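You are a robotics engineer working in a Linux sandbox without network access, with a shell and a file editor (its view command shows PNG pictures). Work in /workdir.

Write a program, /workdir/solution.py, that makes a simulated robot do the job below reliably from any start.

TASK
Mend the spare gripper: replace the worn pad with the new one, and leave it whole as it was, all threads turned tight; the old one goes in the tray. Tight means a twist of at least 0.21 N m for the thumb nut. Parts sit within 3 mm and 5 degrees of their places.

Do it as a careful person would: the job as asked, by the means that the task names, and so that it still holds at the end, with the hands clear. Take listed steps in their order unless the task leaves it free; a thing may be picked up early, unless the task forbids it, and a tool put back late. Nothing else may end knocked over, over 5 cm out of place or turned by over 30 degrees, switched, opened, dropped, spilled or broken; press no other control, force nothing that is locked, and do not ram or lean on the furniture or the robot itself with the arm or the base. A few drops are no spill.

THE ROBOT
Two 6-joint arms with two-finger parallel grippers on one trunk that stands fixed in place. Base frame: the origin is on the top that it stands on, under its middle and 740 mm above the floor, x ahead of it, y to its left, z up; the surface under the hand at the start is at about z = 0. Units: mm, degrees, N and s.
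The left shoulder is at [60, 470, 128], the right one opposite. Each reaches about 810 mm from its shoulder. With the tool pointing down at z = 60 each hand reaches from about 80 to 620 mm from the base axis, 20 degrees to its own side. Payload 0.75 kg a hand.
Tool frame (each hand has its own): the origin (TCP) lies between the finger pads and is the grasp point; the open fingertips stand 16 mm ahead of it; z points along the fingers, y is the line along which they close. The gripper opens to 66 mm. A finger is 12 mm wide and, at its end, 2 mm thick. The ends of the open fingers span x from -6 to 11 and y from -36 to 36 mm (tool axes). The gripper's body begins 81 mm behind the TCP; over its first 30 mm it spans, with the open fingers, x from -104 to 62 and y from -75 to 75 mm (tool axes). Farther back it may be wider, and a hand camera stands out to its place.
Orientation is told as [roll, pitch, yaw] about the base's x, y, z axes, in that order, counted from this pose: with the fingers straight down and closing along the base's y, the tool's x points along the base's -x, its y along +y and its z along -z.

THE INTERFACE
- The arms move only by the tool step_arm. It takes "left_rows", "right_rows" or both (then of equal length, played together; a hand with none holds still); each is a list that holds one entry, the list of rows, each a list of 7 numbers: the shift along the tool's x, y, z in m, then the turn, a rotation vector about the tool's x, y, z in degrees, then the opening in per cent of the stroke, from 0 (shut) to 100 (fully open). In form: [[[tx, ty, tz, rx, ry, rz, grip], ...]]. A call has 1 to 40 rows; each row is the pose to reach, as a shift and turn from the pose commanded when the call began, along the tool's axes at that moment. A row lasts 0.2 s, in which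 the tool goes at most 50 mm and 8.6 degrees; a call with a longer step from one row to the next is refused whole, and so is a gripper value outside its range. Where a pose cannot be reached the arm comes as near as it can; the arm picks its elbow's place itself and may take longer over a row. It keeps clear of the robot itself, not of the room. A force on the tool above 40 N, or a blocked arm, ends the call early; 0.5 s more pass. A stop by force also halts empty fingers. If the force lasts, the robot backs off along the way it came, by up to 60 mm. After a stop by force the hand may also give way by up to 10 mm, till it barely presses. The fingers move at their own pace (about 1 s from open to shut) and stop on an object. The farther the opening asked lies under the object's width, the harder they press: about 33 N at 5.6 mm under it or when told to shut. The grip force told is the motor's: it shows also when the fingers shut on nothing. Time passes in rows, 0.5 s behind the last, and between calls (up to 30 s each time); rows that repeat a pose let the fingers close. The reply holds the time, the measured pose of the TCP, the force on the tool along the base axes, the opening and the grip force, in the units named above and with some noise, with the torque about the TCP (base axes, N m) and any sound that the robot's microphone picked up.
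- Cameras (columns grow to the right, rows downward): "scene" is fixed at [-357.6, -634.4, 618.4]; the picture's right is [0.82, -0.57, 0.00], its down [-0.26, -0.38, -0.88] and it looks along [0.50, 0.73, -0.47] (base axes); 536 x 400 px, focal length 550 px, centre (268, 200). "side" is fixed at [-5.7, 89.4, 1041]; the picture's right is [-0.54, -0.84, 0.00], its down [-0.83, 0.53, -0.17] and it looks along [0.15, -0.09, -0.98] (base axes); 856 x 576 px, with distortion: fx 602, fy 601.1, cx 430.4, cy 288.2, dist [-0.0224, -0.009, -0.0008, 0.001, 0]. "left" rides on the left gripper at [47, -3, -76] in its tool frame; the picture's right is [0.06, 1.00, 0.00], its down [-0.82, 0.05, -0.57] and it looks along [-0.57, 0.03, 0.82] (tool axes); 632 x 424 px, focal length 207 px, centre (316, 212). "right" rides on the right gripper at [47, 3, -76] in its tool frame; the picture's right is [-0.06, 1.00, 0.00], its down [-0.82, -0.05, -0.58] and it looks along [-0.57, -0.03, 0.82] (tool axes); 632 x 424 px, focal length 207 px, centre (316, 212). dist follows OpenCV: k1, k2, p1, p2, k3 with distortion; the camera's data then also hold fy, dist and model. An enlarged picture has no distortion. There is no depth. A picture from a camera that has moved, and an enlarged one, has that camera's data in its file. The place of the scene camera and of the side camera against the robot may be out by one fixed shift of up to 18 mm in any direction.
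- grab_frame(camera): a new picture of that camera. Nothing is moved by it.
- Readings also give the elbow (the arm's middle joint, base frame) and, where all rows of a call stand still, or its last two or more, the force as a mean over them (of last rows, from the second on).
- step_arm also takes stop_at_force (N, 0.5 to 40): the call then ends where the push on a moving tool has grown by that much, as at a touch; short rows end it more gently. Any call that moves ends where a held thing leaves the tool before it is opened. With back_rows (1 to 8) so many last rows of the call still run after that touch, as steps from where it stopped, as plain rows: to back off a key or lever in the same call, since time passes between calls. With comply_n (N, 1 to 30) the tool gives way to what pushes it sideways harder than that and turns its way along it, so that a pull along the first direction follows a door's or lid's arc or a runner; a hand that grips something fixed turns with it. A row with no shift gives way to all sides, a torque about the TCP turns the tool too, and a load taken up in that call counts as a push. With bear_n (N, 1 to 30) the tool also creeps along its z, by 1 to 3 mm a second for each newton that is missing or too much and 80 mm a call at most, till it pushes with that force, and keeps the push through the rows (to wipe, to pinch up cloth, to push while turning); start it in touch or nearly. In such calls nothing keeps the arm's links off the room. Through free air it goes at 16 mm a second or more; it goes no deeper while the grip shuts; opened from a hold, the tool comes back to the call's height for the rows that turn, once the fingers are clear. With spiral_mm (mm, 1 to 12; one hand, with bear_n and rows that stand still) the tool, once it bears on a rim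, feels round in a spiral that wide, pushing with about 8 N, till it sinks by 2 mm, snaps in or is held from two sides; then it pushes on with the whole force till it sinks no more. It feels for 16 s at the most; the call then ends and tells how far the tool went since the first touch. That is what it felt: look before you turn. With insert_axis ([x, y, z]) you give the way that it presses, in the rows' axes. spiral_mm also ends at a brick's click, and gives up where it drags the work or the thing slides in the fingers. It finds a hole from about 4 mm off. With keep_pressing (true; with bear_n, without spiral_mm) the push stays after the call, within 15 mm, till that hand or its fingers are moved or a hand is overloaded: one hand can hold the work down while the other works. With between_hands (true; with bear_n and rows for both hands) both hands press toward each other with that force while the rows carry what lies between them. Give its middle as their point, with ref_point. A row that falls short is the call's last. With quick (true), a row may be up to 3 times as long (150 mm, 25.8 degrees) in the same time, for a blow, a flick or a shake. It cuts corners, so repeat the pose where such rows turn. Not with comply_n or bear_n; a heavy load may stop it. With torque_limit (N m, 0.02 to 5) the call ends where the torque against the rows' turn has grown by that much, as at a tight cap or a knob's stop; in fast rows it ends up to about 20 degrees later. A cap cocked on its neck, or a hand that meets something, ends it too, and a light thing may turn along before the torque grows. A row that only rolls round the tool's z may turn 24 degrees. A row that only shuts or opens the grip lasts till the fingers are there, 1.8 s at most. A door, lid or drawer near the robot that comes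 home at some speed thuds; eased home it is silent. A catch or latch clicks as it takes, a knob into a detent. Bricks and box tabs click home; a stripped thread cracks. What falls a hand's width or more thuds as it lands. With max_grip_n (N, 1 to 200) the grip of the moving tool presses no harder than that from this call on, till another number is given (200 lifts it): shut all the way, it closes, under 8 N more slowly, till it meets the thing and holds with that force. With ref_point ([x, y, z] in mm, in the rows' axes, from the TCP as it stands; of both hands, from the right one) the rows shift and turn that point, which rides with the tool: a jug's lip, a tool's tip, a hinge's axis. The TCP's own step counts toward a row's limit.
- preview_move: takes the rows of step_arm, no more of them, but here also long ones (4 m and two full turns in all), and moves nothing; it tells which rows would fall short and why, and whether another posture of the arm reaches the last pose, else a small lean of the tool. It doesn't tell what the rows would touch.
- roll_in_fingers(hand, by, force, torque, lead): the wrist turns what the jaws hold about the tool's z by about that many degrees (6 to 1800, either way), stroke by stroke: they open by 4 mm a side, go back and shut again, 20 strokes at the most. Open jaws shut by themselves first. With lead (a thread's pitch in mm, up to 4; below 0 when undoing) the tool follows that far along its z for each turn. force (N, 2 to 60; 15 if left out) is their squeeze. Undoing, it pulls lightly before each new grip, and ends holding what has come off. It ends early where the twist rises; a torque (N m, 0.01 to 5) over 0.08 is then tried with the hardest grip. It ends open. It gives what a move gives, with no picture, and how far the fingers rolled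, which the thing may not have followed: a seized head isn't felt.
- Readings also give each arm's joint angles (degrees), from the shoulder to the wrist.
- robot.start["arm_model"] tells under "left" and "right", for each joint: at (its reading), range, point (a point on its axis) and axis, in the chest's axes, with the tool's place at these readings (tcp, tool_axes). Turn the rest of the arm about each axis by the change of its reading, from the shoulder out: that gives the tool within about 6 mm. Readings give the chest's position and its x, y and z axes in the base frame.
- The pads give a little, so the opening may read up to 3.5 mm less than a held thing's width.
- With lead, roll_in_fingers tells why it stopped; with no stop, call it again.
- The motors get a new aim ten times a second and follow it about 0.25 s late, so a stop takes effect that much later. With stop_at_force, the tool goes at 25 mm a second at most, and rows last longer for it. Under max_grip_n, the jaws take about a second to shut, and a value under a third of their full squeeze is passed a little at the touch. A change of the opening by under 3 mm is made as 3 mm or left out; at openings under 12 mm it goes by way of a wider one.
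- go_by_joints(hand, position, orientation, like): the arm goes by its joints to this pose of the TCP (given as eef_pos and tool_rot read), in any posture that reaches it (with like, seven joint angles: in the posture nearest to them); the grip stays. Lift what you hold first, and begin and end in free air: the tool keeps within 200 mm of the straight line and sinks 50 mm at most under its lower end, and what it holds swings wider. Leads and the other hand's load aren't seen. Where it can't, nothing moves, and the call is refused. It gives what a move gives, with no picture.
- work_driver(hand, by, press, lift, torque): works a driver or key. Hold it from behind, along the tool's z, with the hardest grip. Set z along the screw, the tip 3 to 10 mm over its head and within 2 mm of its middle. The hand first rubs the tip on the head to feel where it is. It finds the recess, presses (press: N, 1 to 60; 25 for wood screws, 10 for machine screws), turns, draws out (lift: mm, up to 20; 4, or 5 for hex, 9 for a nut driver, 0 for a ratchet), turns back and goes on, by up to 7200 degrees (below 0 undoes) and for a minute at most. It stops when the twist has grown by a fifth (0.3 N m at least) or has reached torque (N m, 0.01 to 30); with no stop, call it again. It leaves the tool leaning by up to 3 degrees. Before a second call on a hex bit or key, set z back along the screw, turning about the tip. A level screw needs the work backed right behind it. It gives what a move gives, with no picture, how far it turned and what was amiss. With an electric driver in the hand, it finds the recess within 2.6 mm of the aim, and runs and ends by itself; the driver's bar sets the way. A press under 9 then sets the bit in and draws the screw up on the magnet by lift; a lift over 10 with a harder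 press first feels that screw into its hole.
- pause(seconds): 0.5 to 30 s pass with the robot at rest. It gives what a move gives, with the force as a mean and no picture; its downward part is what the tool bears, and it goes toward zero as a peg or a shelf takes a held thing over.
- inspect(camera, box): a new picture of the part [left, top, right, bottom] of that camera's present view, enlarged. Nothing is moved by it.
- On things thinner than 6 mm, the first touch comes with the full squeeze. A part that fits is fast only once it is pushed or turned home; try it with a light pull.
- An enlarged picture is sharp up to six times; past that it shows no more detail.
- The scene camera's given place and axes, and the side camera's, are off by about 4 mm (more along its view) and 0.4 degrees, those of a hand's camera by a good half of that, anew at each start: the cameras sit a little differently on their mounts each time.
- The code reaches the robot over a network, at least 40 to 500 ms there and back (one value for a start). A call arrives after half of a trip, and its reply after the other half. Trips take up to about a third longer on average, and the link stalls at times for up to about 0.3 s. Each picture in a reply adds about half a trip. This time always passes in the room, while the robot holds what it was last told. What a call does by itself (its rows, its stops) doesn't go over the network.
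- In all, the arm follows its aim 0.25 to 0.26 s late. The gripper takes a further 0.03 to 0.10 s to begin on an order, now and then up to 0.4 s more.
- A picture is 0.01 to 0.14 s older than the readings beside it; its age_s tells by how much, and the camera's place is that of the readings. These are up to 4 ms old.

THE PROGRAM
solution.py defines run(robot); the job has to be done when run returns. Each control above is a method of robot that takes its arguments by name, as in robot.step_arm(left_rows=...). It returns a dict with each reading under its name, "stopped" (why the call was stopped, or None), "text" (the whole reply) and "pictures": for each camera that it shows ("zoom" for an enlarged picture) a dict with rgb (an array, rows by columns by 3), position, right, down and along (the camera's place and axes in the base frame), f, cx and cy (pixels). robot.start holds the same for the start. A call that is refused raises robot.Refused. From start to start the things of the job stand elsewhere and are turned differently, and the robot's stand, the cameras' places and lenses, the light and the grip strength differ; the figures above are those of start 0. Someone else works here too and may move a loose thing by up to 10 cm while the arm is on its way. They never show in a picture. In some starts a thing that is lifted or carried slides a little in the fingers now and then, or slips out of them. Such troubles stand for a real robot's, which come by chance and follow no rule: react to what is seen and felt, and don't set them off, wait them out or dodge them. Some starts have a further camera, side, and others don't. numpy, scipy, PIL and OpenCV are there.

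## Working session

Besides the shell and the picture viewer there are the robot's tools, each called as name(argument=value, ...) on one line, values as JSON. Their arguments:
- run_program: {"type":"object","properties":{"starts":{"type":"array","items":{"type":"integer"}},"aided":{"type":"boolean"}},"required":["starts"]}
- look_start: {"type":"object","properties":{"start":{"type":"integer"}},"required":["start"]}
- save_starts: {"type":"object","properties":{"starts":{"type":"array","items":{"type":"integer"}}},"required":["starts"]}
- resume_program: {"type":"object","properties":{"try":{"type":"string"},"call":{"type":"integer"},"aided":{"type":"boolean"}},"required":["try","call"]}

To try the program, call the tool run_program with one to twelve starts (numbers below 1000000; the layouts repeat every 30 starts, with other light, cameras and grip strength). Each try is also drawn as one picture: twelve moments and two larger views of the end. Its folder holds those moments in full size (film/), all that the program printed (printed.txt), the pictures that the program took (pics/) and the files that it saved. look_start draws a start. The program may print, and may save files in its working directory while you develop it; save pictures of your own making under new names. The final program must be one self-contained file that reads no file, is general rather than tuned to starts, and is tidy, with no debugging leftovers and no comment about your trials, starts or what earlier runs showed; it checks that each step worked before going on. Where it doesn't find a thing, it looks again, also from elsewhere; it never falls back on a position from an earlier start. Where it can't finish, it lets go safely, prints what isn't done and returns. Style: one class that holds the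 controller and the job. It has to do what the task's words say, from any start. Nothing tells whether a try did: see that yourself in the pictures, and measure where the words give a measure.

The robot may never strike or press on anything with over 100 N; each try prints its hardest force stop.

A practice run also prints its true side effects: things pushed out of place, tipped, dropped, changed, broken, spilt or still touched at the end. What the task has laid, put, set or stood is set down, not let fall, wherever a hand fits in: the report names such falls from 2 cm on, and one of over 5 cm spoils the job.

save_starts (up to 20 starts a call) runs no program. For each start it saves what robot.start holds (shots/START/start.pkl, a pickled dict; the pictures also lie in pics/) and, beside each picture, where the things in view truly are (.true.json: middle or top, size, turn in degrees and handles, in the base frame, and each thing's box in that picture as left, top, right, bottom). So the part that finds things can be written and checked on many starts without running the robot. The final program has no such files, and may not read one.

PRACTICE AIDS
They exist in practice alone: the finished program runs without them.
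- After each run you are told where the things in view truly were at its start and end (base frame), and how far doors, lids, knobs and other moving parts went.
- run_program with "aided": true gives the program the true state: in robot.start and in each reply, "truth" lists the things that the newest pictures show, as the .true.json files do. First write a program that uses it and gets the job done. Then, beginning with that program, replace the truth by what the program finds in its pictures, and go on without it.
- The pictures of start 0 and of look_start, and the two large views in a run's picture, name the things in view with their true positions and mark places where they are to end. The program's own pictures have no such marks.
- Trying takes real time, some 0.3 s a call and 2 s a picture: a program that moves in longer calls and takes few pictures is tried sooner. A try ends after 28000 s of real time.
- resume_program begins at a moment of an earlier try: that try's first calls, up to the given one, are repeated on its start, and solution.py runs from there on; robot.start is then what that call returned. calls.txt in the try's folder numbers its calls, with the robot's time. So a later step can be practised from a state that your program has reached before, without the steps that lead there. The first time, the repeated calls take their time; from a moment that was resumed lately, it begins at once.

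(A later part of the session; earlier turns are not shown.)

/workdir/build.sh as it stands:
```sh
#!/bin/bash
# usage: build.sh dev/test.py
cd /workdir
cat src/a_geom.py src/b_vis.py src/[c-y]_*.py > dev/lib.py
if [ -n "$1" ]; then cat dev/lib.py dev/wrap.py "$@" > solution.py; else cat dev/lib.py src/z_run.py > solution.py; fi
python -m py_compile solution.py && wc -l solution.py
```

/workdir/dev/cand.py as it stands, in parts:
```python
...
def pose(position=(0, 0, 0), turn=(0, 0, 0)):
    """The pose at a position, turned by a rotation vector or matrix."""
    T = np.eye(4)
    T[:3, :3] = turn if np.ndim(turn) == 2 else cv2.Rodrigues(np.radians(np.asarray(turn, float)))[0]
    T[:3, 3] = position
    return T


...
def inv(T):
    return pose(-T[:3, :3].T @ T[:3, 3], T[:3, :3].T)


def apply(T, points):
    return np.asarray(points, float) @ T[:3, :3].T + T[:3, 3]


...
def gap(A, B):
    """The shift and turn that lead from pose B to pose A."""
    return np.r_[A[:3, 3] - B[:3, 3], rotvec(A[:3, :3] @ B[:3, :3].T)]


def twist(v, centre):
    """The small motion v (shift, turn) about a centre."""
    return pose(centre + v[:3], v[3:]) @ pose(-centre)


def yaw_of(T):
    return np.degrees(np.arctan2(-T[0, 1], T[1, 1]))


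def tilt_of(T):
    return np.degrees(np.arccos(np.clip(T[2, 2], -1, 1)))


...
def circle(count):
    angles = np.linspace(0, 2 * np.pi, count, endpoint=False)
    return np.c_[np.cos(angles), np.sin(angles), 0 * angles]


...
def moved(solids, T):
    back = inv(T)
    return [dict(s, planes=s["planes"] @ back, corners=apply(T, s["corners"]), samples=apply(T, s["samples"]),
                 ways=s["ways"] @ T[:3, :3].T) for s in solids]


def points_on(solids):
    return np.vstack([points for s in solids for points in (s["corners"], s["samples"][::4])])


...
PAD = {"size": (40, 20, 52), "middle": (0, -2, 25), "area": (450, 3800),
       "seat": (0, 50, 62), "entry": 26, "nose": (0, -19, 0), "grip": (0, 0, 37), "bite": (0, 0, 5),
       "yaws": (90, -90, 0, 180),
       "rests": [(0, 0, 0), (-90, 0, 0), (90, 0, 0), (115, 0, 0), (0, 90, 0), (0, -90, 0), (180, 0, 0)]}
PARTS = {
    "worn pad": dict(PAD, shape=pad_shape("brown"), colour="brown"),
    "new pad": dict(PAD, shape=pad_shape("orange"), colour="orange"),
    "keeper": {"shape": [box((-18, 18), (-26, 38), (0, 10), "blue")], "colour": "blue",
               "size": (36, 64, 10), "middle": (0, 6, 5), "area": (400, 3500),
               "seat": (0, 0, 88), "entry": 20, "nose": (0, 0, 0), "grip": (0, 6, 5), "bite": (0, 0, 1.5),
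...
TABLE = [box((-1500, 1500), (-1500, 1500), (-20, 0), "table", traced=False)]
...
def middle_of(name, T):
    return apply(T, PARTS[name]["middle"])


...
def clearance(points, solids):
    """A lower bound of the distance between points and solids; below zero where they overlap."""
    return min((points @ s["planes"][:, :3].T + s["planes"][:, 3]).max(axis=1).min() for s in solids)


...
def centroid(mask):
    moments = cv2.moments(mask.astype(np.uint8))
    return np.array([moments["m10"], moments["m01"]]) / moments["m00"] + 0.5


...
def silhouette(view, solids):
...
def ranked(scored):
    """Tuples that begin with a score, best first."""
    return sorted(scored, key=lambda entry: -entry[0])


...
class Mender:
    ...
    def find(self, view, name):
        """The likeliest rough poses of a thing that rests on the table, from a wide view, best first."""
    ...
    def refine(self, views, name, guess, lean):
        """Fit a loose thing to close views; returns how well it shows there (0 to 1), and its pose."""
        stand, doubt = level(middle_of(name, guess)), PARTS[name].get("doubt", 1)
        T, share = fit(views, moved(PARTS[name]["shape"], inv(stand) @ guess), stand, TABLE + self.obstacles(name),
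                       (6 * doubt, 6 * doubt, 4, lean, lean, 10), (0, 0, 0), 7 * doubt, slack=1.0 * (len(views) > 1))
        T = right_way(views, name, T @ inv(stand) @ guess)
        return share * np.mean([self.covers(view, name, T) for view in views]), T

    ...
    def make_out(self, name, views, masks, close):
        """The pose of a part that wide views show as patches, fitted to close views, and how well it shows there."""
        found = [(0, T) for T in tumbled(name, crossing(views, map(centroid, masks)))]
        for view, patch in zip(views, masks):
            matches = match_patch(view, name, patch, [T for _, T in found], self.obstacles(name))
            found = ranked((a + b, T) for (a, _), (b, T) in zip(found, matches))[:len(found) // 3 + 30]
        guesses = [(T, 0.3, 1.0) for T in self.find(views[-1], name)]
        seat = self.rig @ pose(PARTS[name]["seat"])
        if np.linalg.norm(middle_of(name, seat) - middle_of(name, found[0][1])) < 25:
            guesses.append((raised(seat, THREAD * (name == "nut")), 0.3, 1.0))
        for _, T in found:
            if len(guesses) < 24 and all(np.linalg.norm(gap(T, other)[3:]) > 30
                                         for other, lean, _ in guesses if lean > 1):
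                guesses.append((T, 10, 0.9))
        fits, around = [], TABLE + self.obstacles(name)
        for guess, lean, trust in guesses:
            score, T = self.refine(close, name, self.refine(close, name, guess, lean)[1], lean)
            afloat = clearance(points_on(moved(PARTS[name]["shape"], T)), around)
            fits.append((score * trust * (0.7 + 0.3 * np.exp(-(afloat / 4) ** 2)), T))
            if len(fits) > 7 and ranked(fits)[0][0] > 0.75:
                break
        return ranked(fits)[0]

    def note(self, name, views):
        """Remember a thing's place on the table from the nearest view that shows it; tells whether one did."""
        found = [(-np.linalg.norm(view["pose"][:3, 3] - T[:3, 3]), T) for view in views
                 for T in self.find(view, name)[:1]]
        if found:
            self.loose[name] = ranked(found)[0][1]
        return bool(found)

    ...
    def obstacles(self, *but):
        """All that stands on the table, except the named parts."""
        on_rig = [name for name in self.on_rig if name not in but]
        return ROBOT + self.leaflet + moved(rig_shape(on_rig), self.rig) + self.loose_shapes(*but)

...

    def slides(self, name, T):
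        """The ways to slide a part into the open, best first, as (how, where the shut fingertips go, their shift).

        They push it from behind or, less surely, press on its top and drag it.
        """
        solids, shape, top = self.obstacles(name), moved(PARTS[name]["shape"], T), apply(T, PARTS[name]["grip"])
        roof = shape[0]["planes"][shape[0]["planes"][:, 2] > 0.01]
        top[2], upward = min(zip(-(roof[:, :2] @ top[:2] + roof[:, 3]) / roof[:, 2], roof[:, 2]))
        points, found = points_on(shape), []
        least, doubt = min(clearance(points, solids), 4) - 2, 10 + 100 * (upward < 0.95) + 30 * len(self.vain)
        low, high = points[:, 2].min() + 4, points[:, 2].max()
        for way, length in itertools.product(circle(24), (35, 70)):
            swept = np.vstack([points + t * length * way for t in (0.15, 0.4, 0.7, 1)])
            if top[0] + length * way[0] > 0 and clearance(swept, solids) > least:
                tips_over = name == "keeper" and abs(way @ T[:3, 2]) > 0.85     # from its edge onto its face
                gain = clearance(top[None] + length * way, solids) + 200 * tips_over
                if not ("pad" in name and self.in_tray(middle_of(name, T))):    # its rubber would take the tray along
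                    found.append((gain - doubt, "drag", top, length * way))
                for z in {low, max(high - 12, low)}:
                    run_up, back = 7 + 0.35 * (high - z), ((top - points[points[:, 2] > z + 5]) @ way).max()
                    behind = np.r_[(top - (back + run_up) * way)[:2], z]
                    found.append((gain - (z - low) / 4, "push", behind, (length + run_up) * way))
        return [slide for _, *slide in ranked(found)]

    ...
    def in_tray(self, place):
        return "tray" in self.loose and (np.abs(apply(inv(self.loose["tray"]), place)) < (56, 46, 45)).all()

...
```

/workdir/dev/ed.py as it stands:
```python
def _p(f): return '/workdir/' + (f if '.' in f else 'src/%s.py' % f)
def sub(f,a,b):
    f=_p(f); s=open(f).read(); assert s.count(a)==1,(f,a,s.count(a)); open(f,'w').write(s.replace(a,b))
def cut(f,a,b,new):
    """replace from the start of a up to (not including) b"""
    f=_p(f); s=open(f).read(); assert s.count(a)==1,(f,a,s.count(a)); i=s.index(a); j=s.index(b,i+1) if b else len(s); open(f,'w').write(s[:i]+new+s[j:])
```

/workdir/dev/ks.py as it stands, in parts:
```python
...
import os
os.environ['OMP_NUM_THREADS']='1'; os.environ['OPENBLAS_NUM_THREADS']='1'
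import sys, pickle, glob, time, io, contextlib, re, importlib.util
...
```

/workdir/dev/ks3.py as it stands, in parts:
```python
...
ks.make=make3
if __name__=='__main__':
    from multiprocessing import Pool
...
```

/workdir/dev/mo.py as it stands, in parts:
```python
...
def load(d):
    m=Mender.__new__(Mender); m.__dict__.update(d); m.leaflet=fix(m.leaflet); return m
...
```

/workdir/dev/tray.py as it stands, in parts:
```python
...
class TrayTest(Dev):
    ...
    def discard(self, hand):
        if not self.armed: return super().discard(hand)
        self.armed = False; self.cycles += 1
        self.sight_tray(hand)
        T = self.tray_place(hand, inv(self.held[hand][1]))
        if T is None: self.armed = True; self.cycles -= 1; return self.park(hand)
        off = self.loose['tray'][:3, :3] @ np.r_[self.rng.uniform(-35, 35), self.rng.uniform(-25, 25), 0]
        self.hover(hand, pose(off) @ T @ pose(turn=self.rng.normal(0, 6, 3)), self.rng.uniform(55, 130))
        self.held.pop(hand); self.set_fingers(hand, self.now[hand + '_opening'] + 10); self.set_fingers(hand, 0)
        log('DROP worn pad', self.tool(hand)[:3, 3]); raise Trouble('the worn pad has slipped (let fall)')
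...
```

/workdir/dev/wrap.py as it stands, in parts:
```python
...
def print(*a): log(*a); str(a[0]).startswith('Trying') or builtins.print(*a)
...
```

```bash
cd /workdir/dev && cat > mo1.py <<'EOF'
import sys, pickle, importlib.util, numpy as np, cv2
spec=importlib.util.spec_from_file_location('sol','/workdir/dev/cand.py'); S=importlib.util.module_from_spec(spec); spec.loader.exec_module(S)
rows=[]
for f in sys.argv[1:]:
    d,name,views,masks,close,s,T=pickle.load(open(f,'rb'))
    r=[]
    for v,m,c in zip(views,masks,close):
        im=np.clip((np.abs(v['rgb'][:,:,::-1])/255.)**0.75*280,0,255).astype(np.uint8).copy()
        cs,_=cv2.findContours(m.astype(np.uint8),0,1); cv2.drawContours(im,cs,-1,(0,255,0),1)
        x,y=S.centroid(m).astype(int); x=np.clip(x,80,552); y=np.clip(y,80,344)
        r.append(cv2.resize(im[y-80:y+80,x-80:x+80],(320,320)))
    while len(r)<3: r.append(r[0]*0)
    rows.append(np.hstack(r))
cv2.imwrite('/workdir/dev/mo1.png',np.vstack(rows))
EOF
python mo1.py ../runs/064_start290/mo_293.pkl ../runs/064_start290/mo_413.pkl
```

```text
(no output)
```

View /workdir/dev/mo1.png

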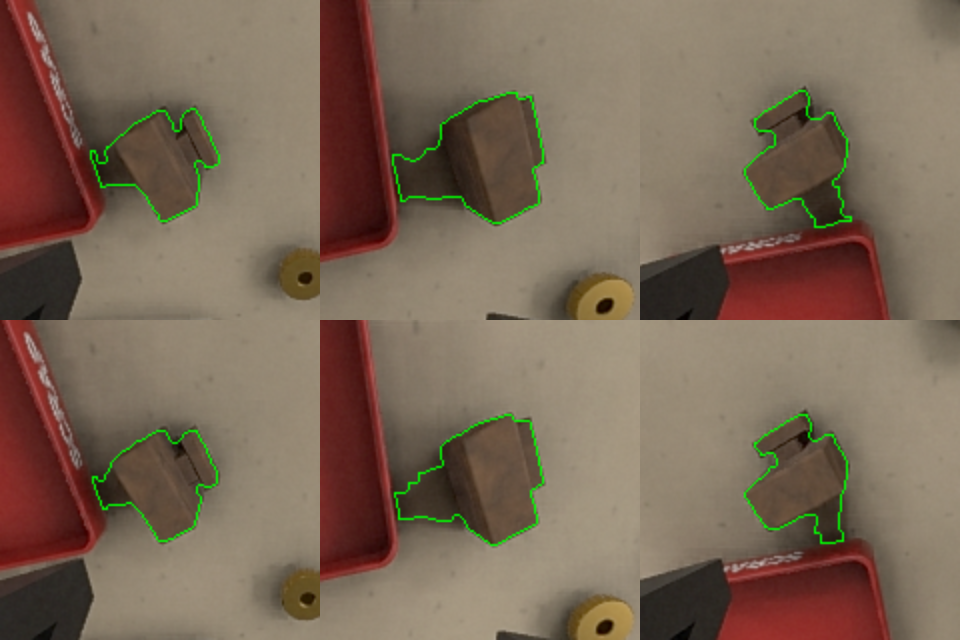

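```bash
cd /workdir/dev && PYTHONPATH=. python - <<'EOF'
from ed import *
sub('e_plan', '''        for way, length in itertools.product(circle(24), (35, 70)):
            swept = np.vstack([points + t * length * way for t in (0.15, 0.4, 0.7, 1)])
            if top[0] + length * way[0] > 0 and clearance(swept, solids) > least:
                tips_over = name == "keeper" and abs(way @ T[:3, 2]) > 0.85     # from its edge onto its face
                gain = clearance(top[None] + length * way, solids) + 200 * tips_over
                if not ("pad" in name and self.in_tray(middle_of(name, T))):    # its rubber would take the tray along
''', '''        boxed = self.in_tray(middle_of(name, T))
        for way, length in itertools.product(circle(24), (20, 35) if boxed else (35, 70)):
            swept = np.vstack([points + t * length * way for t in (0.15, 0.4, 0.7, 1)])
            gain = self.off_walls(points + length * way) + 2 if boxed else clearance(top[None] + length * way, solids)
            if gain > 0 and top[0] + length * way[0] > 0 and clearance(swept, solids) > least:
                gain += 200 * (name == "keeper" and abs(way @ T[:3, 2]) > 0.85)     # it tips from its edge onto its face
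                if not (boxed and "pad" in name):       # its rubber would take the tray along
''')
sub('e_plan', '''    def slides(self, name, T):
''', '''    def off_walls(self, points):
        """How far points lie inside the tray's walls."""
        return ((61, 51) - np.abs(apply(inv(self.loose["tray"]), points)[:, :2])).min()

    def slides(self, name, T):
''')
EOF
cd /workdir && ./build.sh && cp solution.py dev/cand.py && cp dev/final_v5.py solution.py; awk 'length>120{print FILENAME": "FNR": "length}' dev/cand.py; cd dev; timeout 300 python ks3.py 0-80 > ks3.txt; grep -E "BAD|TOTAL|push|x " ks3.txt | cut -c1-200
cat > mo2.py <<'EOF'
import os; os.environ['OMP_NUM_THREADS']='1'; os.environ['OPENBLAS_NUM_THREADS']='1'
import sys, pickle, importlib.util, numpy as np, cv2, time
spec=importlib.util.spec_from_file_location('sol','/workdir/dev/cand.py'); S=importlib.util.module_from_spec(spec); spec.loader.exec_module(S)
for f in sys.argv[1:]:
    d,name,views,masks,close,s,T=pickle.load(open(f,'rb'))
    m=S.Mender.__new__(S.Mender); m.__dict__.update(d)
    for v in views:
        print([ '%.2f'%m.refine(close,name,m.refine(close,name,g,0.3)[1],0.3)[0]+' t%.0f'%S.tilt_of(g) for g in m.find(v,name)])
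    print()
EOF
python mo2.py ../runs/064_start290/mo_293.pkl ../runs/064_start290/mo_353.pkl ../runs/064_start290/mo_413.pkl
```

```text
1884 solution.py
dev/cand.py: 1313: 121
OK  2 at [-18.  22.   4.] rest (0, 90, 0) yaw 33 2s | push; grip right tilt 0; set [ 160. -179.   24.]
OK  8 at [33. -8.  4.] rest (-90, 0, 0) yaw 158 2s | push; grip right tilt 0; set [  69. -266.   16.]
OK  17 at [-31.   4.   4.] rest (0, 90, 0) yaw 133 3s | push; grip right tilt 0; set [ 170. -221.   24.]
OK  19 at [-17.  15.   4.] rest (-90, 0, 0) yaw -79 3s | push; grip right tilt 0; set [ 223. -244.   16.]
OK  25 at [ 38. -10.   4.] rest (0, 90, 0) yaw -77 8s | push; push; grip right tilt 0; set [ 190. -257.   24.]
OK  40 at [17. 30.  4.] rest (0, 90, 0) yaw 171 2s | push; grip right tilt 0; set [ 126. -179.   24.]
OK  39 at [40. 12.  4.] rest (0, -90, 0) yaw -85 7s | push; grip right tilt 0; set [ 225. -312.   24.]
OK  43 at [  8. -19.   4.] rest (115, 0, 0) yaw 91 4s | push; grip right tilt 5; set [ 235. -206.   23.]
OK  67 at [-34.   1.   4.] rest (0, 90, 0) yaw 107 3s | push; grip right tilt 0; set [ 239. -307.   24.]
OK  60 at [33.  4.  4.] rest (-90, 0, 0) yaw -11 25s | push; grip right tilt 0; set [ 268. -233.   16.]
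OK  68 at [13. 29.  4.] rest (-90, 0, 0) yaw 92 33s | push; grip right tilt 0; set [  69. -266.   16.]
TOTAL 80 bad 0
['0.33 t0', '0.19 t180', '0.20 t0', '0.21 t180', '0.21 t115', '0.25 t90']
['0.54 t0', '0.22 t180', '0.21 t90', '0.18 t180', '0.19 t90', '0.20 t0']
['0.21 t0', '0.22 t90', '0.22 t180', '0.19 t115', '0.20 t115', '0.23 t180']

['0.32 t0', '0.52 t180', '0.21 t180', '0.21 t0', '0.24 t115', '0.20 t115']
['0.54 t0', '0.21 t180', '0.20 t90', '0.17 t90', '0.15 t180', '0.21 t115']
['0.19 t0', '0.22 t90', '0.20 t180', '0.18 t115', '0.22 t180', '0.17 t115']

['0.34 t0', '0.52 t180', '0.19 t180', '0.21 t0', '0.23 t115', '0.24 t115']
['0.55 t0', '0.20 t180', '0.19 t180', '0.14 t90', '0.17 t0', '0.19 t90']
['0.81 t0', '0.17 t180', '0.15 t180', '0.18 t90', '0.19 t0', '0.16 t115']
```

```bash
cd /workdir/dev && cat > mo3.py <<'EOF'
import os; os.environ['OMP_NUM_THREADS']='1'; os.environ['OPENBLAS_NUM_THREADS']='1'
import sys, pickle, importlib.util, numpy as np, cv2, time
np.set_printoptions(precision=2, suppress=True, linewidth=170)
spec=importlib.util.spec_from_file_location('sol','/workdir/dev/cand.py'); S=importlib.util.module_from_spec(spec); spec.loader.exec_module(S)
Tt=pickle.load(open('../runs/064_start290/mo_413.pkl','rb'))[-1]
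d,name,views,masks,close,s,T=pickle.load(open('../runs/064_start290/mo_293.pkl','rb'))
m=S.Mender.__new__(S.Mender); m.__dict__.update(d)
for v,mask in zip(views,masks):
    g=m.find(v,name)[0]; s,T=m.refine(close,name,m.refine(close,name,g,0.3)[1],0.3); print(S.gap(g,Tt), '->', s, S.gap(T,Tt))
    for _ in range(3): s,T=m.refine(close,name,T,0.3); print('   ',round(s,2),S.gap(T,Tt))
    tone=np.log(cv2.GaussianBlur(v['rgb'],(0,0),0.8)+10); warm=tone[...,0]-tone[...,1]; yel=tone[...,1]-tone[...,2]; br=tone.mean(axis=2)
    sil=S.silhouette(v,S.moved(S.PARTS[name]['shape'],Tt)); sh=mask&~cv2.dilate(sil.astype(np.uint8),np.ones((5,5))).astype(bool)
    for n,k in (('pad',sil),('shadow',sh)): print(n,k.sum(),*(np.percentile(a[k],[5,25,50,75,95]) for a in (warm,yel,br)))
EOF
python mo3.py; ls ../runs/*/mo_*.pkl | wc -l
```

```text
[ 3.59  1.79 -0.07  0.01 -0.25 21.34] -> 0.328788232668097 [ 2.94  1.25  1.18  0.16 -0.31 12.06]
    0.32 [ 2.93  1.33  1.37  0.21 -0.33 12.14]
    0.33 [ 2.94  1.41  1.39  0.25 -0.34 12.19]
    0.33 [ 2.95  1.48  1.41  0.27 -0.35 12.18]
pad 2011 [0.16 0.23 0.25 0.27 0.29] [0.18 0.22 0.24 0.26 0.29] [3.66 3.9  3.98 4.02 4.13]
shadow 213 [0.19 0.2  0.22 0.24 0.43] [0.17 0.2  0.21 0.23 0.26] [3.05 3.19 3.31 3.41 3.54]
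[  1.69  -0.18  -0.07   0.37  -0.08 171.34] -> 0.5382101996634536 [  0.2    0.12  -0.29   0.52  -0.22 179.95]
    0.54 [  0.19   0.13  -0.28   0.54  -0.24 179.94]
    0.54 [  0.19   0.13  -0.28   0.55  -0.25 179.94]
    0.54 [  0.19   0.13  -0.28   0.55  -0.25 179.94]
pad 2662 [0.17 0.25 0.27 0.29 0.33] [0.19 0.23 0.25 0.27 0.31] [3.22 3.57 3.95 4.01 4.12]
shadow 620 [0.18 0.19 0.21 0.22 0.27] [0.2  0.22 0.23 0.24 0.26] [3.17 3.35 3.44 3.5  3.59]
[  5.4   -0.45  -0.07  -0.12  -0.23 -38.66] -> 0.2112083182818299 [  3.31   0.47   1.51  -0.08  -0.25 -37.8 ]
    0.21 [  3.32   0.51   1.6   -0.06  -0.27 -37.56]
    0.21 [  3.36   0.49   1.92  -0.05  -0.28 -38.11]
    0.21 [  3.4    0.49   2.63  -0.05  -0.28 -38.53]
pad 2056 [0.17 0.24 0.26 0.27 0.29] [0.18 0.22 0.25 0.27 0.29] [3.62 3.87 3.96 4.01 4.1 ]
shadow 319 [0.19 0.2  0.22 0.26 0.4 ] [0.17 0.21 0.23 0.24 0.25] [3.09 3.25 3.39 3.47 3.6 ]
574
```

```bash
cd /workdir/dev && PYTHONPATH=. python - <<'EOF'
from ed import *
sub('e_plan', '''> 0.85)     # it tips from its edge onto its face''', '''> 0.85)     # tips from its edge onto its face''')
cut('d_see', '''        guesses = [(T, 0.3, 1.0) for T in self.find(views[-1], name)]
''', '''        seat = self.rig @ pose(PARTS[name]["seat"])
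        if np.linalg''', '''        guesses = [(T, 0.3, 1.0) for view in views for T in self.find(view, name)[:6 if view is views[-1] else 1]]
''')
cut('d_see', '''        fits, around = [], TABLE + self.obstacles(name)
''', '''    def note(self''', '''        fits = []
        for guess in guesses:
            fits.append(self.weigh(close, name, *guess))
            if len(fits) > 7 and ranked(fits)[0][0] > 0.75:
                return ranked(fits)[0]
        if "pad" in name:       # but for its tenon, it looks the same after half a turn about any of its axes
            halves = (twist(np.r_[0, 0, 0, turn], np.array((0, 0, PAD["size"][2] / 2))) for turn in 180 * np.eye(3))
            fits += [self.weigh(close, name, ranked(fits)[0][1] @ half, 3, 0.9) for half in halves]
        return ranked(fits)[0]

    def weigh(self, views, name, guess, lean, trust):
        """Fit a guess of a part's pose; returns how likely the fit is, which is less if it hangs in the air, and it."""
        score, T = self.refine(views, name, self.refine(views, name, guess, lean)[1], lean)
        afloat = clearance(points_on(moved(PARTS[name]["shape"], T)), TABLE + self.obstacles(name))
        return score * trust * (0.7 + 0.3 * np.exp(-(afloat / 4) ** 2)), T

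''')
EOF
cd /workdir && ./build.sh && cp solution.py dev/cand.py && cp dev/final_v5.py solution.py; awk 'length>120{print FILENAME": "FNR": "length}' dev/cand.py; grep -n "def make_out" -A36 dev/cand.py; cd dev
cat > mo4.py <<'EOF'
import os; os.environ['OMP_NUM_THREADS']='1'; os.environ['OPENBLAS_NUM_THREADS']='1'
import sys, pickle, importlib.util, numpy as np, cv2, time, glob, re
cv2.setNumThreads(1)
np.set_printoptions(precision=0, suppress=True, linewidth=170)
spec=importlib.util.spec_from_file_location('sol','/workdir/dev/cand.py'); S=importlib.util.module_from_spec(spec); spec.loader.exec_module(S)
def one(f):
    d,name,views,masks,close,s,T=pickle.load(open(f,'rb'))
    m=S.Mender.__new__(S.Mender); m.__dict__.update(d)
    try: s2,T2=m.make_out(name,views,masks,close)
    except Exception as e: return f+' ERR '+repr(e)
    L=[t for t in d['now'].get('truth') or [] if t['name']==name and 'centre' in t]
    def err(T):
        if not L: return ''
        t=L[0]; return 'd%.0f tilt%.0f/%.0f yaw%.0f'%(np.linalg.norm(S.apply(T,(0,-6.5,26))-t['centre']),S.tilt_of(T),t['tilt'],(S.yaw_of(T)-90-t['yaw']+180)%360-180)
    g=S.gap(T2,T); same=np.linalg.norm(g[3:])<6 and np.linalg.norm(g[:3])<4
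    return '%s %s %.2f -> %.2f %s'%(f[8:],name,s,s2,'same '+err(T) if same else 'CHANGED old '+err(T)+' new '+err(T2))
if __name__=='__main__':
    F=[]
    for f in sorted(glob.glob('../runs/0[3-6]*/mo_*.pkl'))[::-1]:
        x=pickle.load(open(f,'rb'))
        if 'pad' in x[1] and x[5]<0.75 and '063_start278' not in f: F.append(f)
    print(len(F)); F=F[:36]
    from multiprocessing import Pool
    with Pool(2) as P:
        for r in P.imap(one,F): print(r,flush=True)
EOF
time timeout 560 python mo4.py
```

```text
1891 solution.py
947:    def make_out(self, name, views, masks, close):
948-        """The pose of a part that wide views show as patches, fitted to close views, and how well it shows there."""
949-        found = [(0, T) for T in tumbled(name, crossing(views, map(centroid, masks)))]
950-        for view, patch in zip(views, masks):
951-            matches = match_patch(view, name, patch, [T for _, T in found], self.obstacles(name))
952-            found = ranked((a + b, T) for (a, _), (b, T) in zip(found, matches))[:len(found) // 3 + 30]
953-        guesses = [(T, 0.3, 1.0) for view in views for T in self.find(view, name)[:6 if view is views[-1] else 1]]
954-        seat = self.rig @ pose(PARTS[name]["seat"])
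955-        if np.linalg.norm(middle_of(name, seat) - middle_of(name, found[0][1])) < 25:
956-            guesses.append((raised(seat, THREAD * (name == "nut")), 0.3, 1.0))
957-        for _, T in found:
958-            if len(guesses) < 24 and all(np.linalg.norm(gap(T, other)[3:]) > 30
959-                                         for other, lean, _ in guesses if lean > 1):
960-                guesses.append((T, 10, 0.9))
961-        fits = []
962-        for guess in guesses:
963-            fits.append(self.weigh(close, name, *guess))
964-            if len(fits) > 7 and ranked(fits)[0][0] > 0.75:
965-                return ranked(fits)[0]
966-        if "pad" in name:       # but for its tenon, it looks the same after half a turn about any of its axes
967-            halves = (twist(np.r_[0, 0, 0, turn], np.array((0, 0, PAD["size"][2] / 2))) for turn in 180 * np.eye(3))
968-            fits += [self.weigh(close, name, ranked(fits)[0][1] @ half, 3, 0.9) for half in halves]
969-        return ranked(fits)[0]
970-
971-    def weigh(self, views, name, guess, lean, trust):
972-        """Fit a guess of a part's pose; returns how likely the fit is, which is less if it hangs in the air, and it."""
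973-        score, T = self.refine(views, name, self.refine(views, name, guess, lean)[1], lean)
974-        afloat = clearance(points_on(moved(PARTS[name]["shape"], T)), TABLE + self.obstacles(name))
975-        return score * trust * (0.7 + 0.3 * np.exp(-(afloat / 4) ** 2)), T
976-
977-    def note(self, name, views):
978-        """Remember a thing's place on the table from the nearest view that shows it; tells whether one did."""
979-        found = [(-np.linalg.norm(view["pose"][:3, 3] - T[:3, 3]), T) for view in views
980-                 for T in self.find(view, name)[:1]]
981-        if found:
982-            self.loose[name] = ranked(found)[0][1]
983-        return bool(found)
110
064_start290/mo_353.pkl worn pad 0.21 -> 0.73 CHANGED old d10 tilt180/0 yaw87 new d3 tilt0/0 yaw-0
064_start290/mo_293.pkl worn pad 0.22 -> 0.75 CHANGED old d10 tilt180/0 yaw88 new d3 tilt0/0 yaw-0
064_start283/mo_248.pkl worn pad 0.72 -> 0.72 same d2 tilt0/0 yaw0
064_start283/mo_192.pkl worn pad 0.74 -> 0.74 same d2 tilt60/60 yaw0
064_start281/mo_338.pkl worn pad 0.27 -> 0.27 same d8 tilt90/90 yaw110
064_start278/mo_35.pkl new pad 0.69 -> 0.69 same d3 tilt0/0 yaw-1
064_start276/mo_269.pkl worn pad 0.74 -> 0.74 same d3 tilt90/90 yaw-1
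064_start276/mo_212.pkl worn pad 0.73 -> 0.73 same d3 tilt90/90 yaw-1
064_start276/mo_186.pkl worn pad 0.75 -> 0.75 same d4 tilt90/90 yaw-1
063_start302/mo_161.pkl worn pad 0.55 -> 0.55 same d4 tilt71/71 yaw1
063_start298/mo_197.pkl worn pad 0.50 -> 0.51 same d3 tilt0/0 yaw-0
063_start285/mo_202.pkl worn pad 0.69 -> 0.69 same d2 tilt0/0 yaw-1
063_start281/mo_270.pkl worn pad 0.57 -> 0.57 same d9 tilt90/90 yaw-78
063_start281/mo_255.pkl worn pad 0.57 -> 0.57 same d9 tilt90/90 yaw148
063_start276/mo_250.pkl worn pad 0.60 -> 0.60 same d2 tilt68/68 yaw1
056_start248/mo_35.pkl new pad 0.53 -> 0.53 same d5 tilt0/0 yaw-1
050_start158/mo_35.pkl new pad 0.61 -> 0.61 same d6 tilt1/0 yaw-1
048_start128/mo_35.pkl new pad 0.62 -> 0.62 same d5 tilt0/0 yaw-1
047_start146/mo_194.pkl worn pad 0.70 -> 0.69 same d6 tilt0/0 yaw-1
047_start142/mo_131.pkl worn pad 0.64 -> 0.63 same d5 tilt0/0 yaw0
047_start139/mo_184.pkl worn pad 0.56 -> 0.55 same d6 tilt90/90 yaw0
047_start139/mo_159.pkl worn pad 0.57 -> 0.57 same d5 tilt90/90 yaw-0
047_start139/mo_135.pkl worn pad 0.56 -> 0.56 same d7 tilt9/9 yaw0
046_start125/mo_19.pkl worn pad 0.70 -> 0.69 same d6 tilt115/115 yaw0
045_start128/mo_33.pkl new pad 0.61 -> 0.61 same d5 tilt0/0 yaw-1
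045_start127/mo_123.pkl worn pad 0.66 -> 0.65 same d8 tilt0/0 yaw-0
045_start126/mo_209.pkl new pad 0.67 -> 0.68 same d2 tilt90/90 yaw-2
045_start126/mo_177.pkl new pad 0.74 -> 0.75 same d4 tilt89/89 yaw4
045_start125/mo_879.pkl worn pad 0.64 -> 0.63 same d6 tilt115/115 yaw1
045_start125/mo_856.pkl worn pad 0.63 -> 0.63 same d5 tilt115/115 yaw0
045_start125/mo_831.pkl worn pad 0.64 -> 0.64 same d5 tilt115/115 yaw0
045_start125/mo_806.pkl worn pad 0.66 -> 0.65 same d6 tilt115/115 yaw-0
045_start125/mo_731.pkl worn pad 0.74 -> 0.74 same d6 tilt115/115 yaw1
045_start125/mo_690.pkl worn pad 0.66 -> 0.65 same d6 tilt115/115 yaw0
045_start125/mo_650.pkl worn pad 0.65 -> 0.65 same d6 tilt115/115 yaw-0
045_start125/mo_616.pkl worn pad 0.69 -> 0.69 same d6 tilt115/115 yaw-0/workdir/dev/cand.py:333: RuntimeWarning: divide by zero encountered in log
  tone = np.log(cv2.GaussianBlur(view["rgb"], (0, 0), 0.8) + 10)
/workdir/dev/cand.py:333: RuntimeWarning: divide by zero encountered in log
  tone = np.log(cv2.GaussianBlur(view["rgb"], (0, 0), 0.8) + 10)
/workdir/dev/cand.py:334: RuntimeWarning: invalid value encountered in subtract
  warm, yellow, bright = tone[..., 0] - tone[..., 1], tone[..., 1] - tone[..., 2], tone.mean(axis=2)
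/workdir/dev/cand.py:334: RuntimeWarning: invalid value encountered in subtract
  warm, yellow, bright = tone[..., 0] - tone[..., 1], tone[..., 1] - tone[..., 2], tone.mean(axis=2)
/workdir/dev/cand.py:427: RuntimeWarning: divide by zero encountered in log
  rise = 2 * gaussian_filter1d((np.log(profile) * weights[:, None]).sum(axis=2), 2.0, axis=1, order=1)
/workdir/dev/cand.py:431: RuntimeWarning: divide by zero encountered in divide
  weights = weights / profile[rows, best]
/workdir/dev/cand.py:432: RuntimeWarning: invalid value encountered in multiply
  slope = gaussian_filter1d((profile * weights[:, None]).sum(axis=2), 2.0, axis=1, order=1)
/workdir/dev/cand.py:435: RuntimeWarning: invalid value encountered in cast
  best = best + np.sign(slope[rows, best + 1] - slope[rows, best - 1]).astype(int) * (

real	9m19.304s
user	17m31.800s
sys	0m11.646s
```

```bash
cd /workdir/dev && PYTHONPATH=. python - <<'EOF'
from ed import *
import pickle
sub('d_see', '''"""Fit a guess of a part's pose; returns how likely the fit is, which is less if it hangs in the air, and it."""''', '''"""Fit a part from a guess; returns how likely the pose is (less so if it hangs in the air), and the pose."""''')
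sub('dev/tray.py', 'self.rng.uniform(55, 130)', 'self.rng.uniform(55, 100)')
for f in ('045_start125/mo_616','047_start139/mo_135','056_start248/mo_35','064_start290/mo_293'):
    x=pickle.load(open('../runs/%s.pkl'%f,'rb')); print(f,[(v['rgb'].dtype,float(v['rgb'].min())) for v in (x[2][0],x[4][0])])
EOF
cd /workdir && ./build.sh && cp solution.py dev/cand.py && awk 'length>120{print FILENAME": "FNR": "length}' dev/cand.py; ./build.sh dev/tray.py
```

```text
045_start125/mo_616 [(dtype('uint8'), 0.0), (dtype('uint8'), 0.0)]
047_start139/mo_135 [(dtype('uint8'), 0.0), (dtype('uint8'), 0.0)]
056_start248/mo_35 [(dtype('float32'), -0.2023303061723709), (dtype('float32'), -0.2023303061723709)]
064_start290/mo_293 [(dtype('float32'), -0.0529659241437912), (dtype('float32'), 0.0)]
1891 solution.py
2057 solution.py
```

run_program(starts=[276,281,290,287,299], aided=true)

```text
start 276: the program ran to its end; ended at 702 s after 312 calls; force stops 0; side effects: none; picture: runs/066_start276/film.png
truly, at the start (base frame, mm): finger pad middle [170.0, 74.0, 88.0], turned 90.0 degrees; pad keeper middle [170.0, 112.0, 93.0], turned 90.0 degrees; new pad middle [165.0, 240.0, 26.0], turned -92.0 degrees; pad keeper middle [170.0, -72.0, 93.0], turned -90.0 degrees; thumb nut middle [170.0, 118.0, 107.0], turned -90.0 degrees; thumb nut middle [170.0, -78.0, 107.0], turned -90.0 degrees; worn pad middle [170.0, -34.0, 88.0], turned -90.0 degrees; scrap tray top [74.0, -249.0, 4.0], turned -60.0 degrees; leaflet middle [400.0, 33.0, 133.0], turned -100.0 degrees; tray middle [74.0, -249.0, 15.0], turned -60.0 degrees; work gloves middle [502.0, 459.0, 13.0], turned -102.0 degrees
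truly, at the end (base frame, mm): finger pad middle [170.0, 74.0, 88.0], turned 90.0 degrees; pad keeper middle [170.0, 112.0, 93.0], turned 90.0 degrees; new pad middle [165.0, 240.0, 26.0], turned -92.0 degrees; pad keeper middle [181.0, -318.0, 5.0], turned 136.0 degrees; thumb nut middle [170.0, 118.0, 107.0], turned -90.0 degrees; thumb nut middle [201.0, -221.0, 9.0], turned -168.0 degrees; worn pad middle [84.0, -245.0, 18.0], turned -151.0 degrees; scrap tray top [75.0, -249.0, 4.0], turned -61.0 degrees; tray middle [75.0, -249.0, 15.0], turned -61.0 degrees; leaflet middle [400.0, 33.0, 133.0], turned -100.0 degrees; work gloves middle [502.0, 459.0, 13.0], turned -102.0 degrees
cycles done 3

start 281: the program ran to its end; ended at 819 s after 368 calls; force stops 0; side effects: none; picture: runs/066_start281/film.png
truly, at the start (base frame, mm): finger pad middle [320.0, 74.0, 88.0], turned 90.0 degrees; pad keeper middle [320.0, 112.0, 93.0], turned 90.0 degrees; new pad middle [116.0, 183.0, 26.0], turned -141.0 degrees; pad keeper middle [320.0, -72.0, 93.0], turned -90.0 degrees; thumb nut middle [320.0, 118.0, 107.0], turned -90.0 degrees; thumb nut middle [320.0, -78.0, 107.0], turned -90.0 degrees; worn pad middle [320.0, -34.0, 88.0], turned -90.0 degrees; scrap tray top [320.0, -236.0, 4.0], turned -90.0 degrees; tray middle [320.0, -236.0, 15.0], turned -90.0 degrees; leaflet middle [594.0, -39.0, 133.0], turned -79.0 degrees
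truly, at the end (base frame, mm): finger pad middle [320.0, 74.0, 88.0], turned 90.0 degrees; pad keeper middle [320.0, 112.0, 93.0], turned 90.0 degrees; new pad middle [116.0, 183.0, 26.0], turned -141.0 degrees; pad keeper middle [173.0, -222.0, 5.0], turned -90.0 degrees; thumb nut middle [320.0, 118.0, 107.0], turned -90.0 degrees; thumb nut middle [212.0, -163.0, 9.0], turned 118.0 degrees; worn pad middle [314.0, -251.0, 21.0], turned -2.0 degrees; scrap tray top [315.0, -250.0, 4.0], turned -90.0 degrees; tray middle [315.0, -250.0, 15.0], turned -90.0 degrees; leaflet middle [594.0, -39.0, 133.0], turned -79.0 degrees
cycles done 3

start 290: the program ran to its end; ended at 853 s after 431 calls; force stops 0; side effects: grip nut right on the floor; picture: runs/066_start290/film.png
truly, at the start (base frame, mm): finger pad middle [270.0, 124.0, 88.0], turned 90.0 degrees; pad keeper middle [270.0, 162.0, 93.0], turned 90.0 degrees; new pad middle [184.0, 48.0, 26.0], turned -61.0 degrees; pad keeper middle [270.0, -22.0, 93.0], turned -90.0 degrees; thumb nut middle [270.0, 168.0, 107.0], turned -90.0 degrees; thumb nut middle [270.0, -28.0, 107.0], turned -90.0 degrees; worn pad middle [270.0, 16.0, 88.0], turned -90.0 degrees; scrap tray top [335.0, -215.0, 4.0], turned -81.0 degrees; tray middle [335.0, -215.0, 15.0], turned -81.0 degrees; leaflet middle [565.0, 114.0, 133.0], turned -78.0 degrees
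truly, at the end (base frame, mm): finger pad middle [270.0, 124.0, 88.0], turned 90.0 degrees; pad keeper middle [270.0, 162.0, 93.0], turned 90.0 degrees; new pad middle [184.0, 48.0, 26.0], turned -61.0 degrees; pad keeper middle [270.0, -22.0, 93.0], turned -90.0 degrees; thumb nut middle [270.0, 168.0, 107.0], turned -90.0 degrees; thumb nut middle [690.0, -1192.0, -725.0], turned 165.0 degrees; worn pad middle [270.0, 16.0, 88.0], turned -90.0 degrees; scrap tray top [335.0, -215.0, 4.0], turned -81.0 degrees; tray middle [335.0, -215.0, 15.0], turned -81.0 degrees
Stopped: too long

start 287: the program ran to its end; ended at 543 s after 280 calls; force stops 0; side effects: none; picture: runs/066_start287/film.png
truly, at the start (base frame, mm): finger pad middle [270.0, 124.0, 88.0], turned 90.0 degrees; pad keeper middle [270.0, 162.0, 93.0], turned 90.0 degrees; new pad middle [351.0, 5.0, 26.0], turned 169.0 degrees; pad keeper middle [270.0, -22.0, 93.0], turned -90.0 degrees; thumb nut middle [270.0, 168.0, 107.0], turned -90.0 degrees; thumb nut middle [270.0, -28.0, 107.0], turned -90.0 degrees; worn pad middle [270.0, 16.0, 88.0], turned -90.0 degrees; scrap tray top [163.0, -220.0, 4.0], turned -104.0 degrees; leaflet middle [501.0, 7.0, 133.0], turned -89.0 degrees; tray middle [163.0, -220.0, 15.0], turned -104.0 degrees
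truly, at the end (base frame, mm): finger pad middle [270.0, 124.0, 88.0], turned 90.0 degrees; pad keeper middle [270.0, 162.0, 93.0], turned 90.0 degrees; new pad middle [351.0, 5.0, 26.0], turned 169.0 degrees; pad keeper middle [138.0, 1.0, 5.0], turned -91.0 degrees; thumb nut middle [270.0, 168.0, 107.0], turned -90.0 degrees; thumb nut middle [160.0, -78.0, 9.0], turned 103.0 degrees; worn pad middle [164.0, -224.0, 30.0], turned -105.0 degrees; scrap tray top [163.0, -219.0, 4.0], turned -104.0 degrees; tray middle [163.0, -219.0, 15.0], turned -104.0 degrees; leaflet middle [501.0, 7.0, 133.0], turned -89.0 degrees
cycles done 3

start 299: the program ran to its end; ended at 1174 s after 431 calls; force stops 0; side effects: scrap tray is still touched; picture: runs/066_start299/film.png
truly, at the start (base frame, mm): finger pad middle [270.0, 124.0, 88.0], turned 90.0 degrees; pad keeper middle [270.0, 162.0, 93.0], turned 90.0 degrees; new pad middle [55.0, 100.0, 26.0], turned -78.0 degrees; pad keeper middle [270.0, -22.0, 93.0], turned -90.0 degrees; thumb nut middle [270.0, 168.0, 107.0], turned -90.0 degrees; thumb nut middle [270.0, -28.0, 107.0], turned -90.0 degrees; worn pad middle [270.0, 16.0, 88.0], turned -90.0 degrees; scrap tray top [213.0, -215.0, 4.0], turned -91.0 degrees; leaflet middle [551.0, 10.0, 133.0], turned -93.0 degrees; tray middle [213.0, -215.0, 15.0], turned -91.0 degrees
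truly, at the end (base frame, mm): finger pad middle [270.0, 124.0, 88.0], turned 90.0 degrees; pad keeper middle [270.0, 162.0, 93.0], turned 90.0 degrees; new pad middle [55.0, 100.0, 26.0], turned -78.0 degrees; pad keeper middle [126.0, -128.0, 5.0], turned 180.0 degrees; thumb nut middle [270.0, 168.0, 107.0], turned -90.0 degrees; thumb nut middle [442.0, -124.0, 15.0], turned 109.0 degrees; worn pad middle [124.0, 23.0, 23.0], turned 179.0 degrees; scrap tray top [167.0, 0.0, 10.0], turned 179.0 degrees; tray middle [166.0, 0.0, 21.0], turned 179.0 degrees; leaflet middle [553.0, 11.0, 133.0], turned -93.0 degrees
Stopped: too long
```

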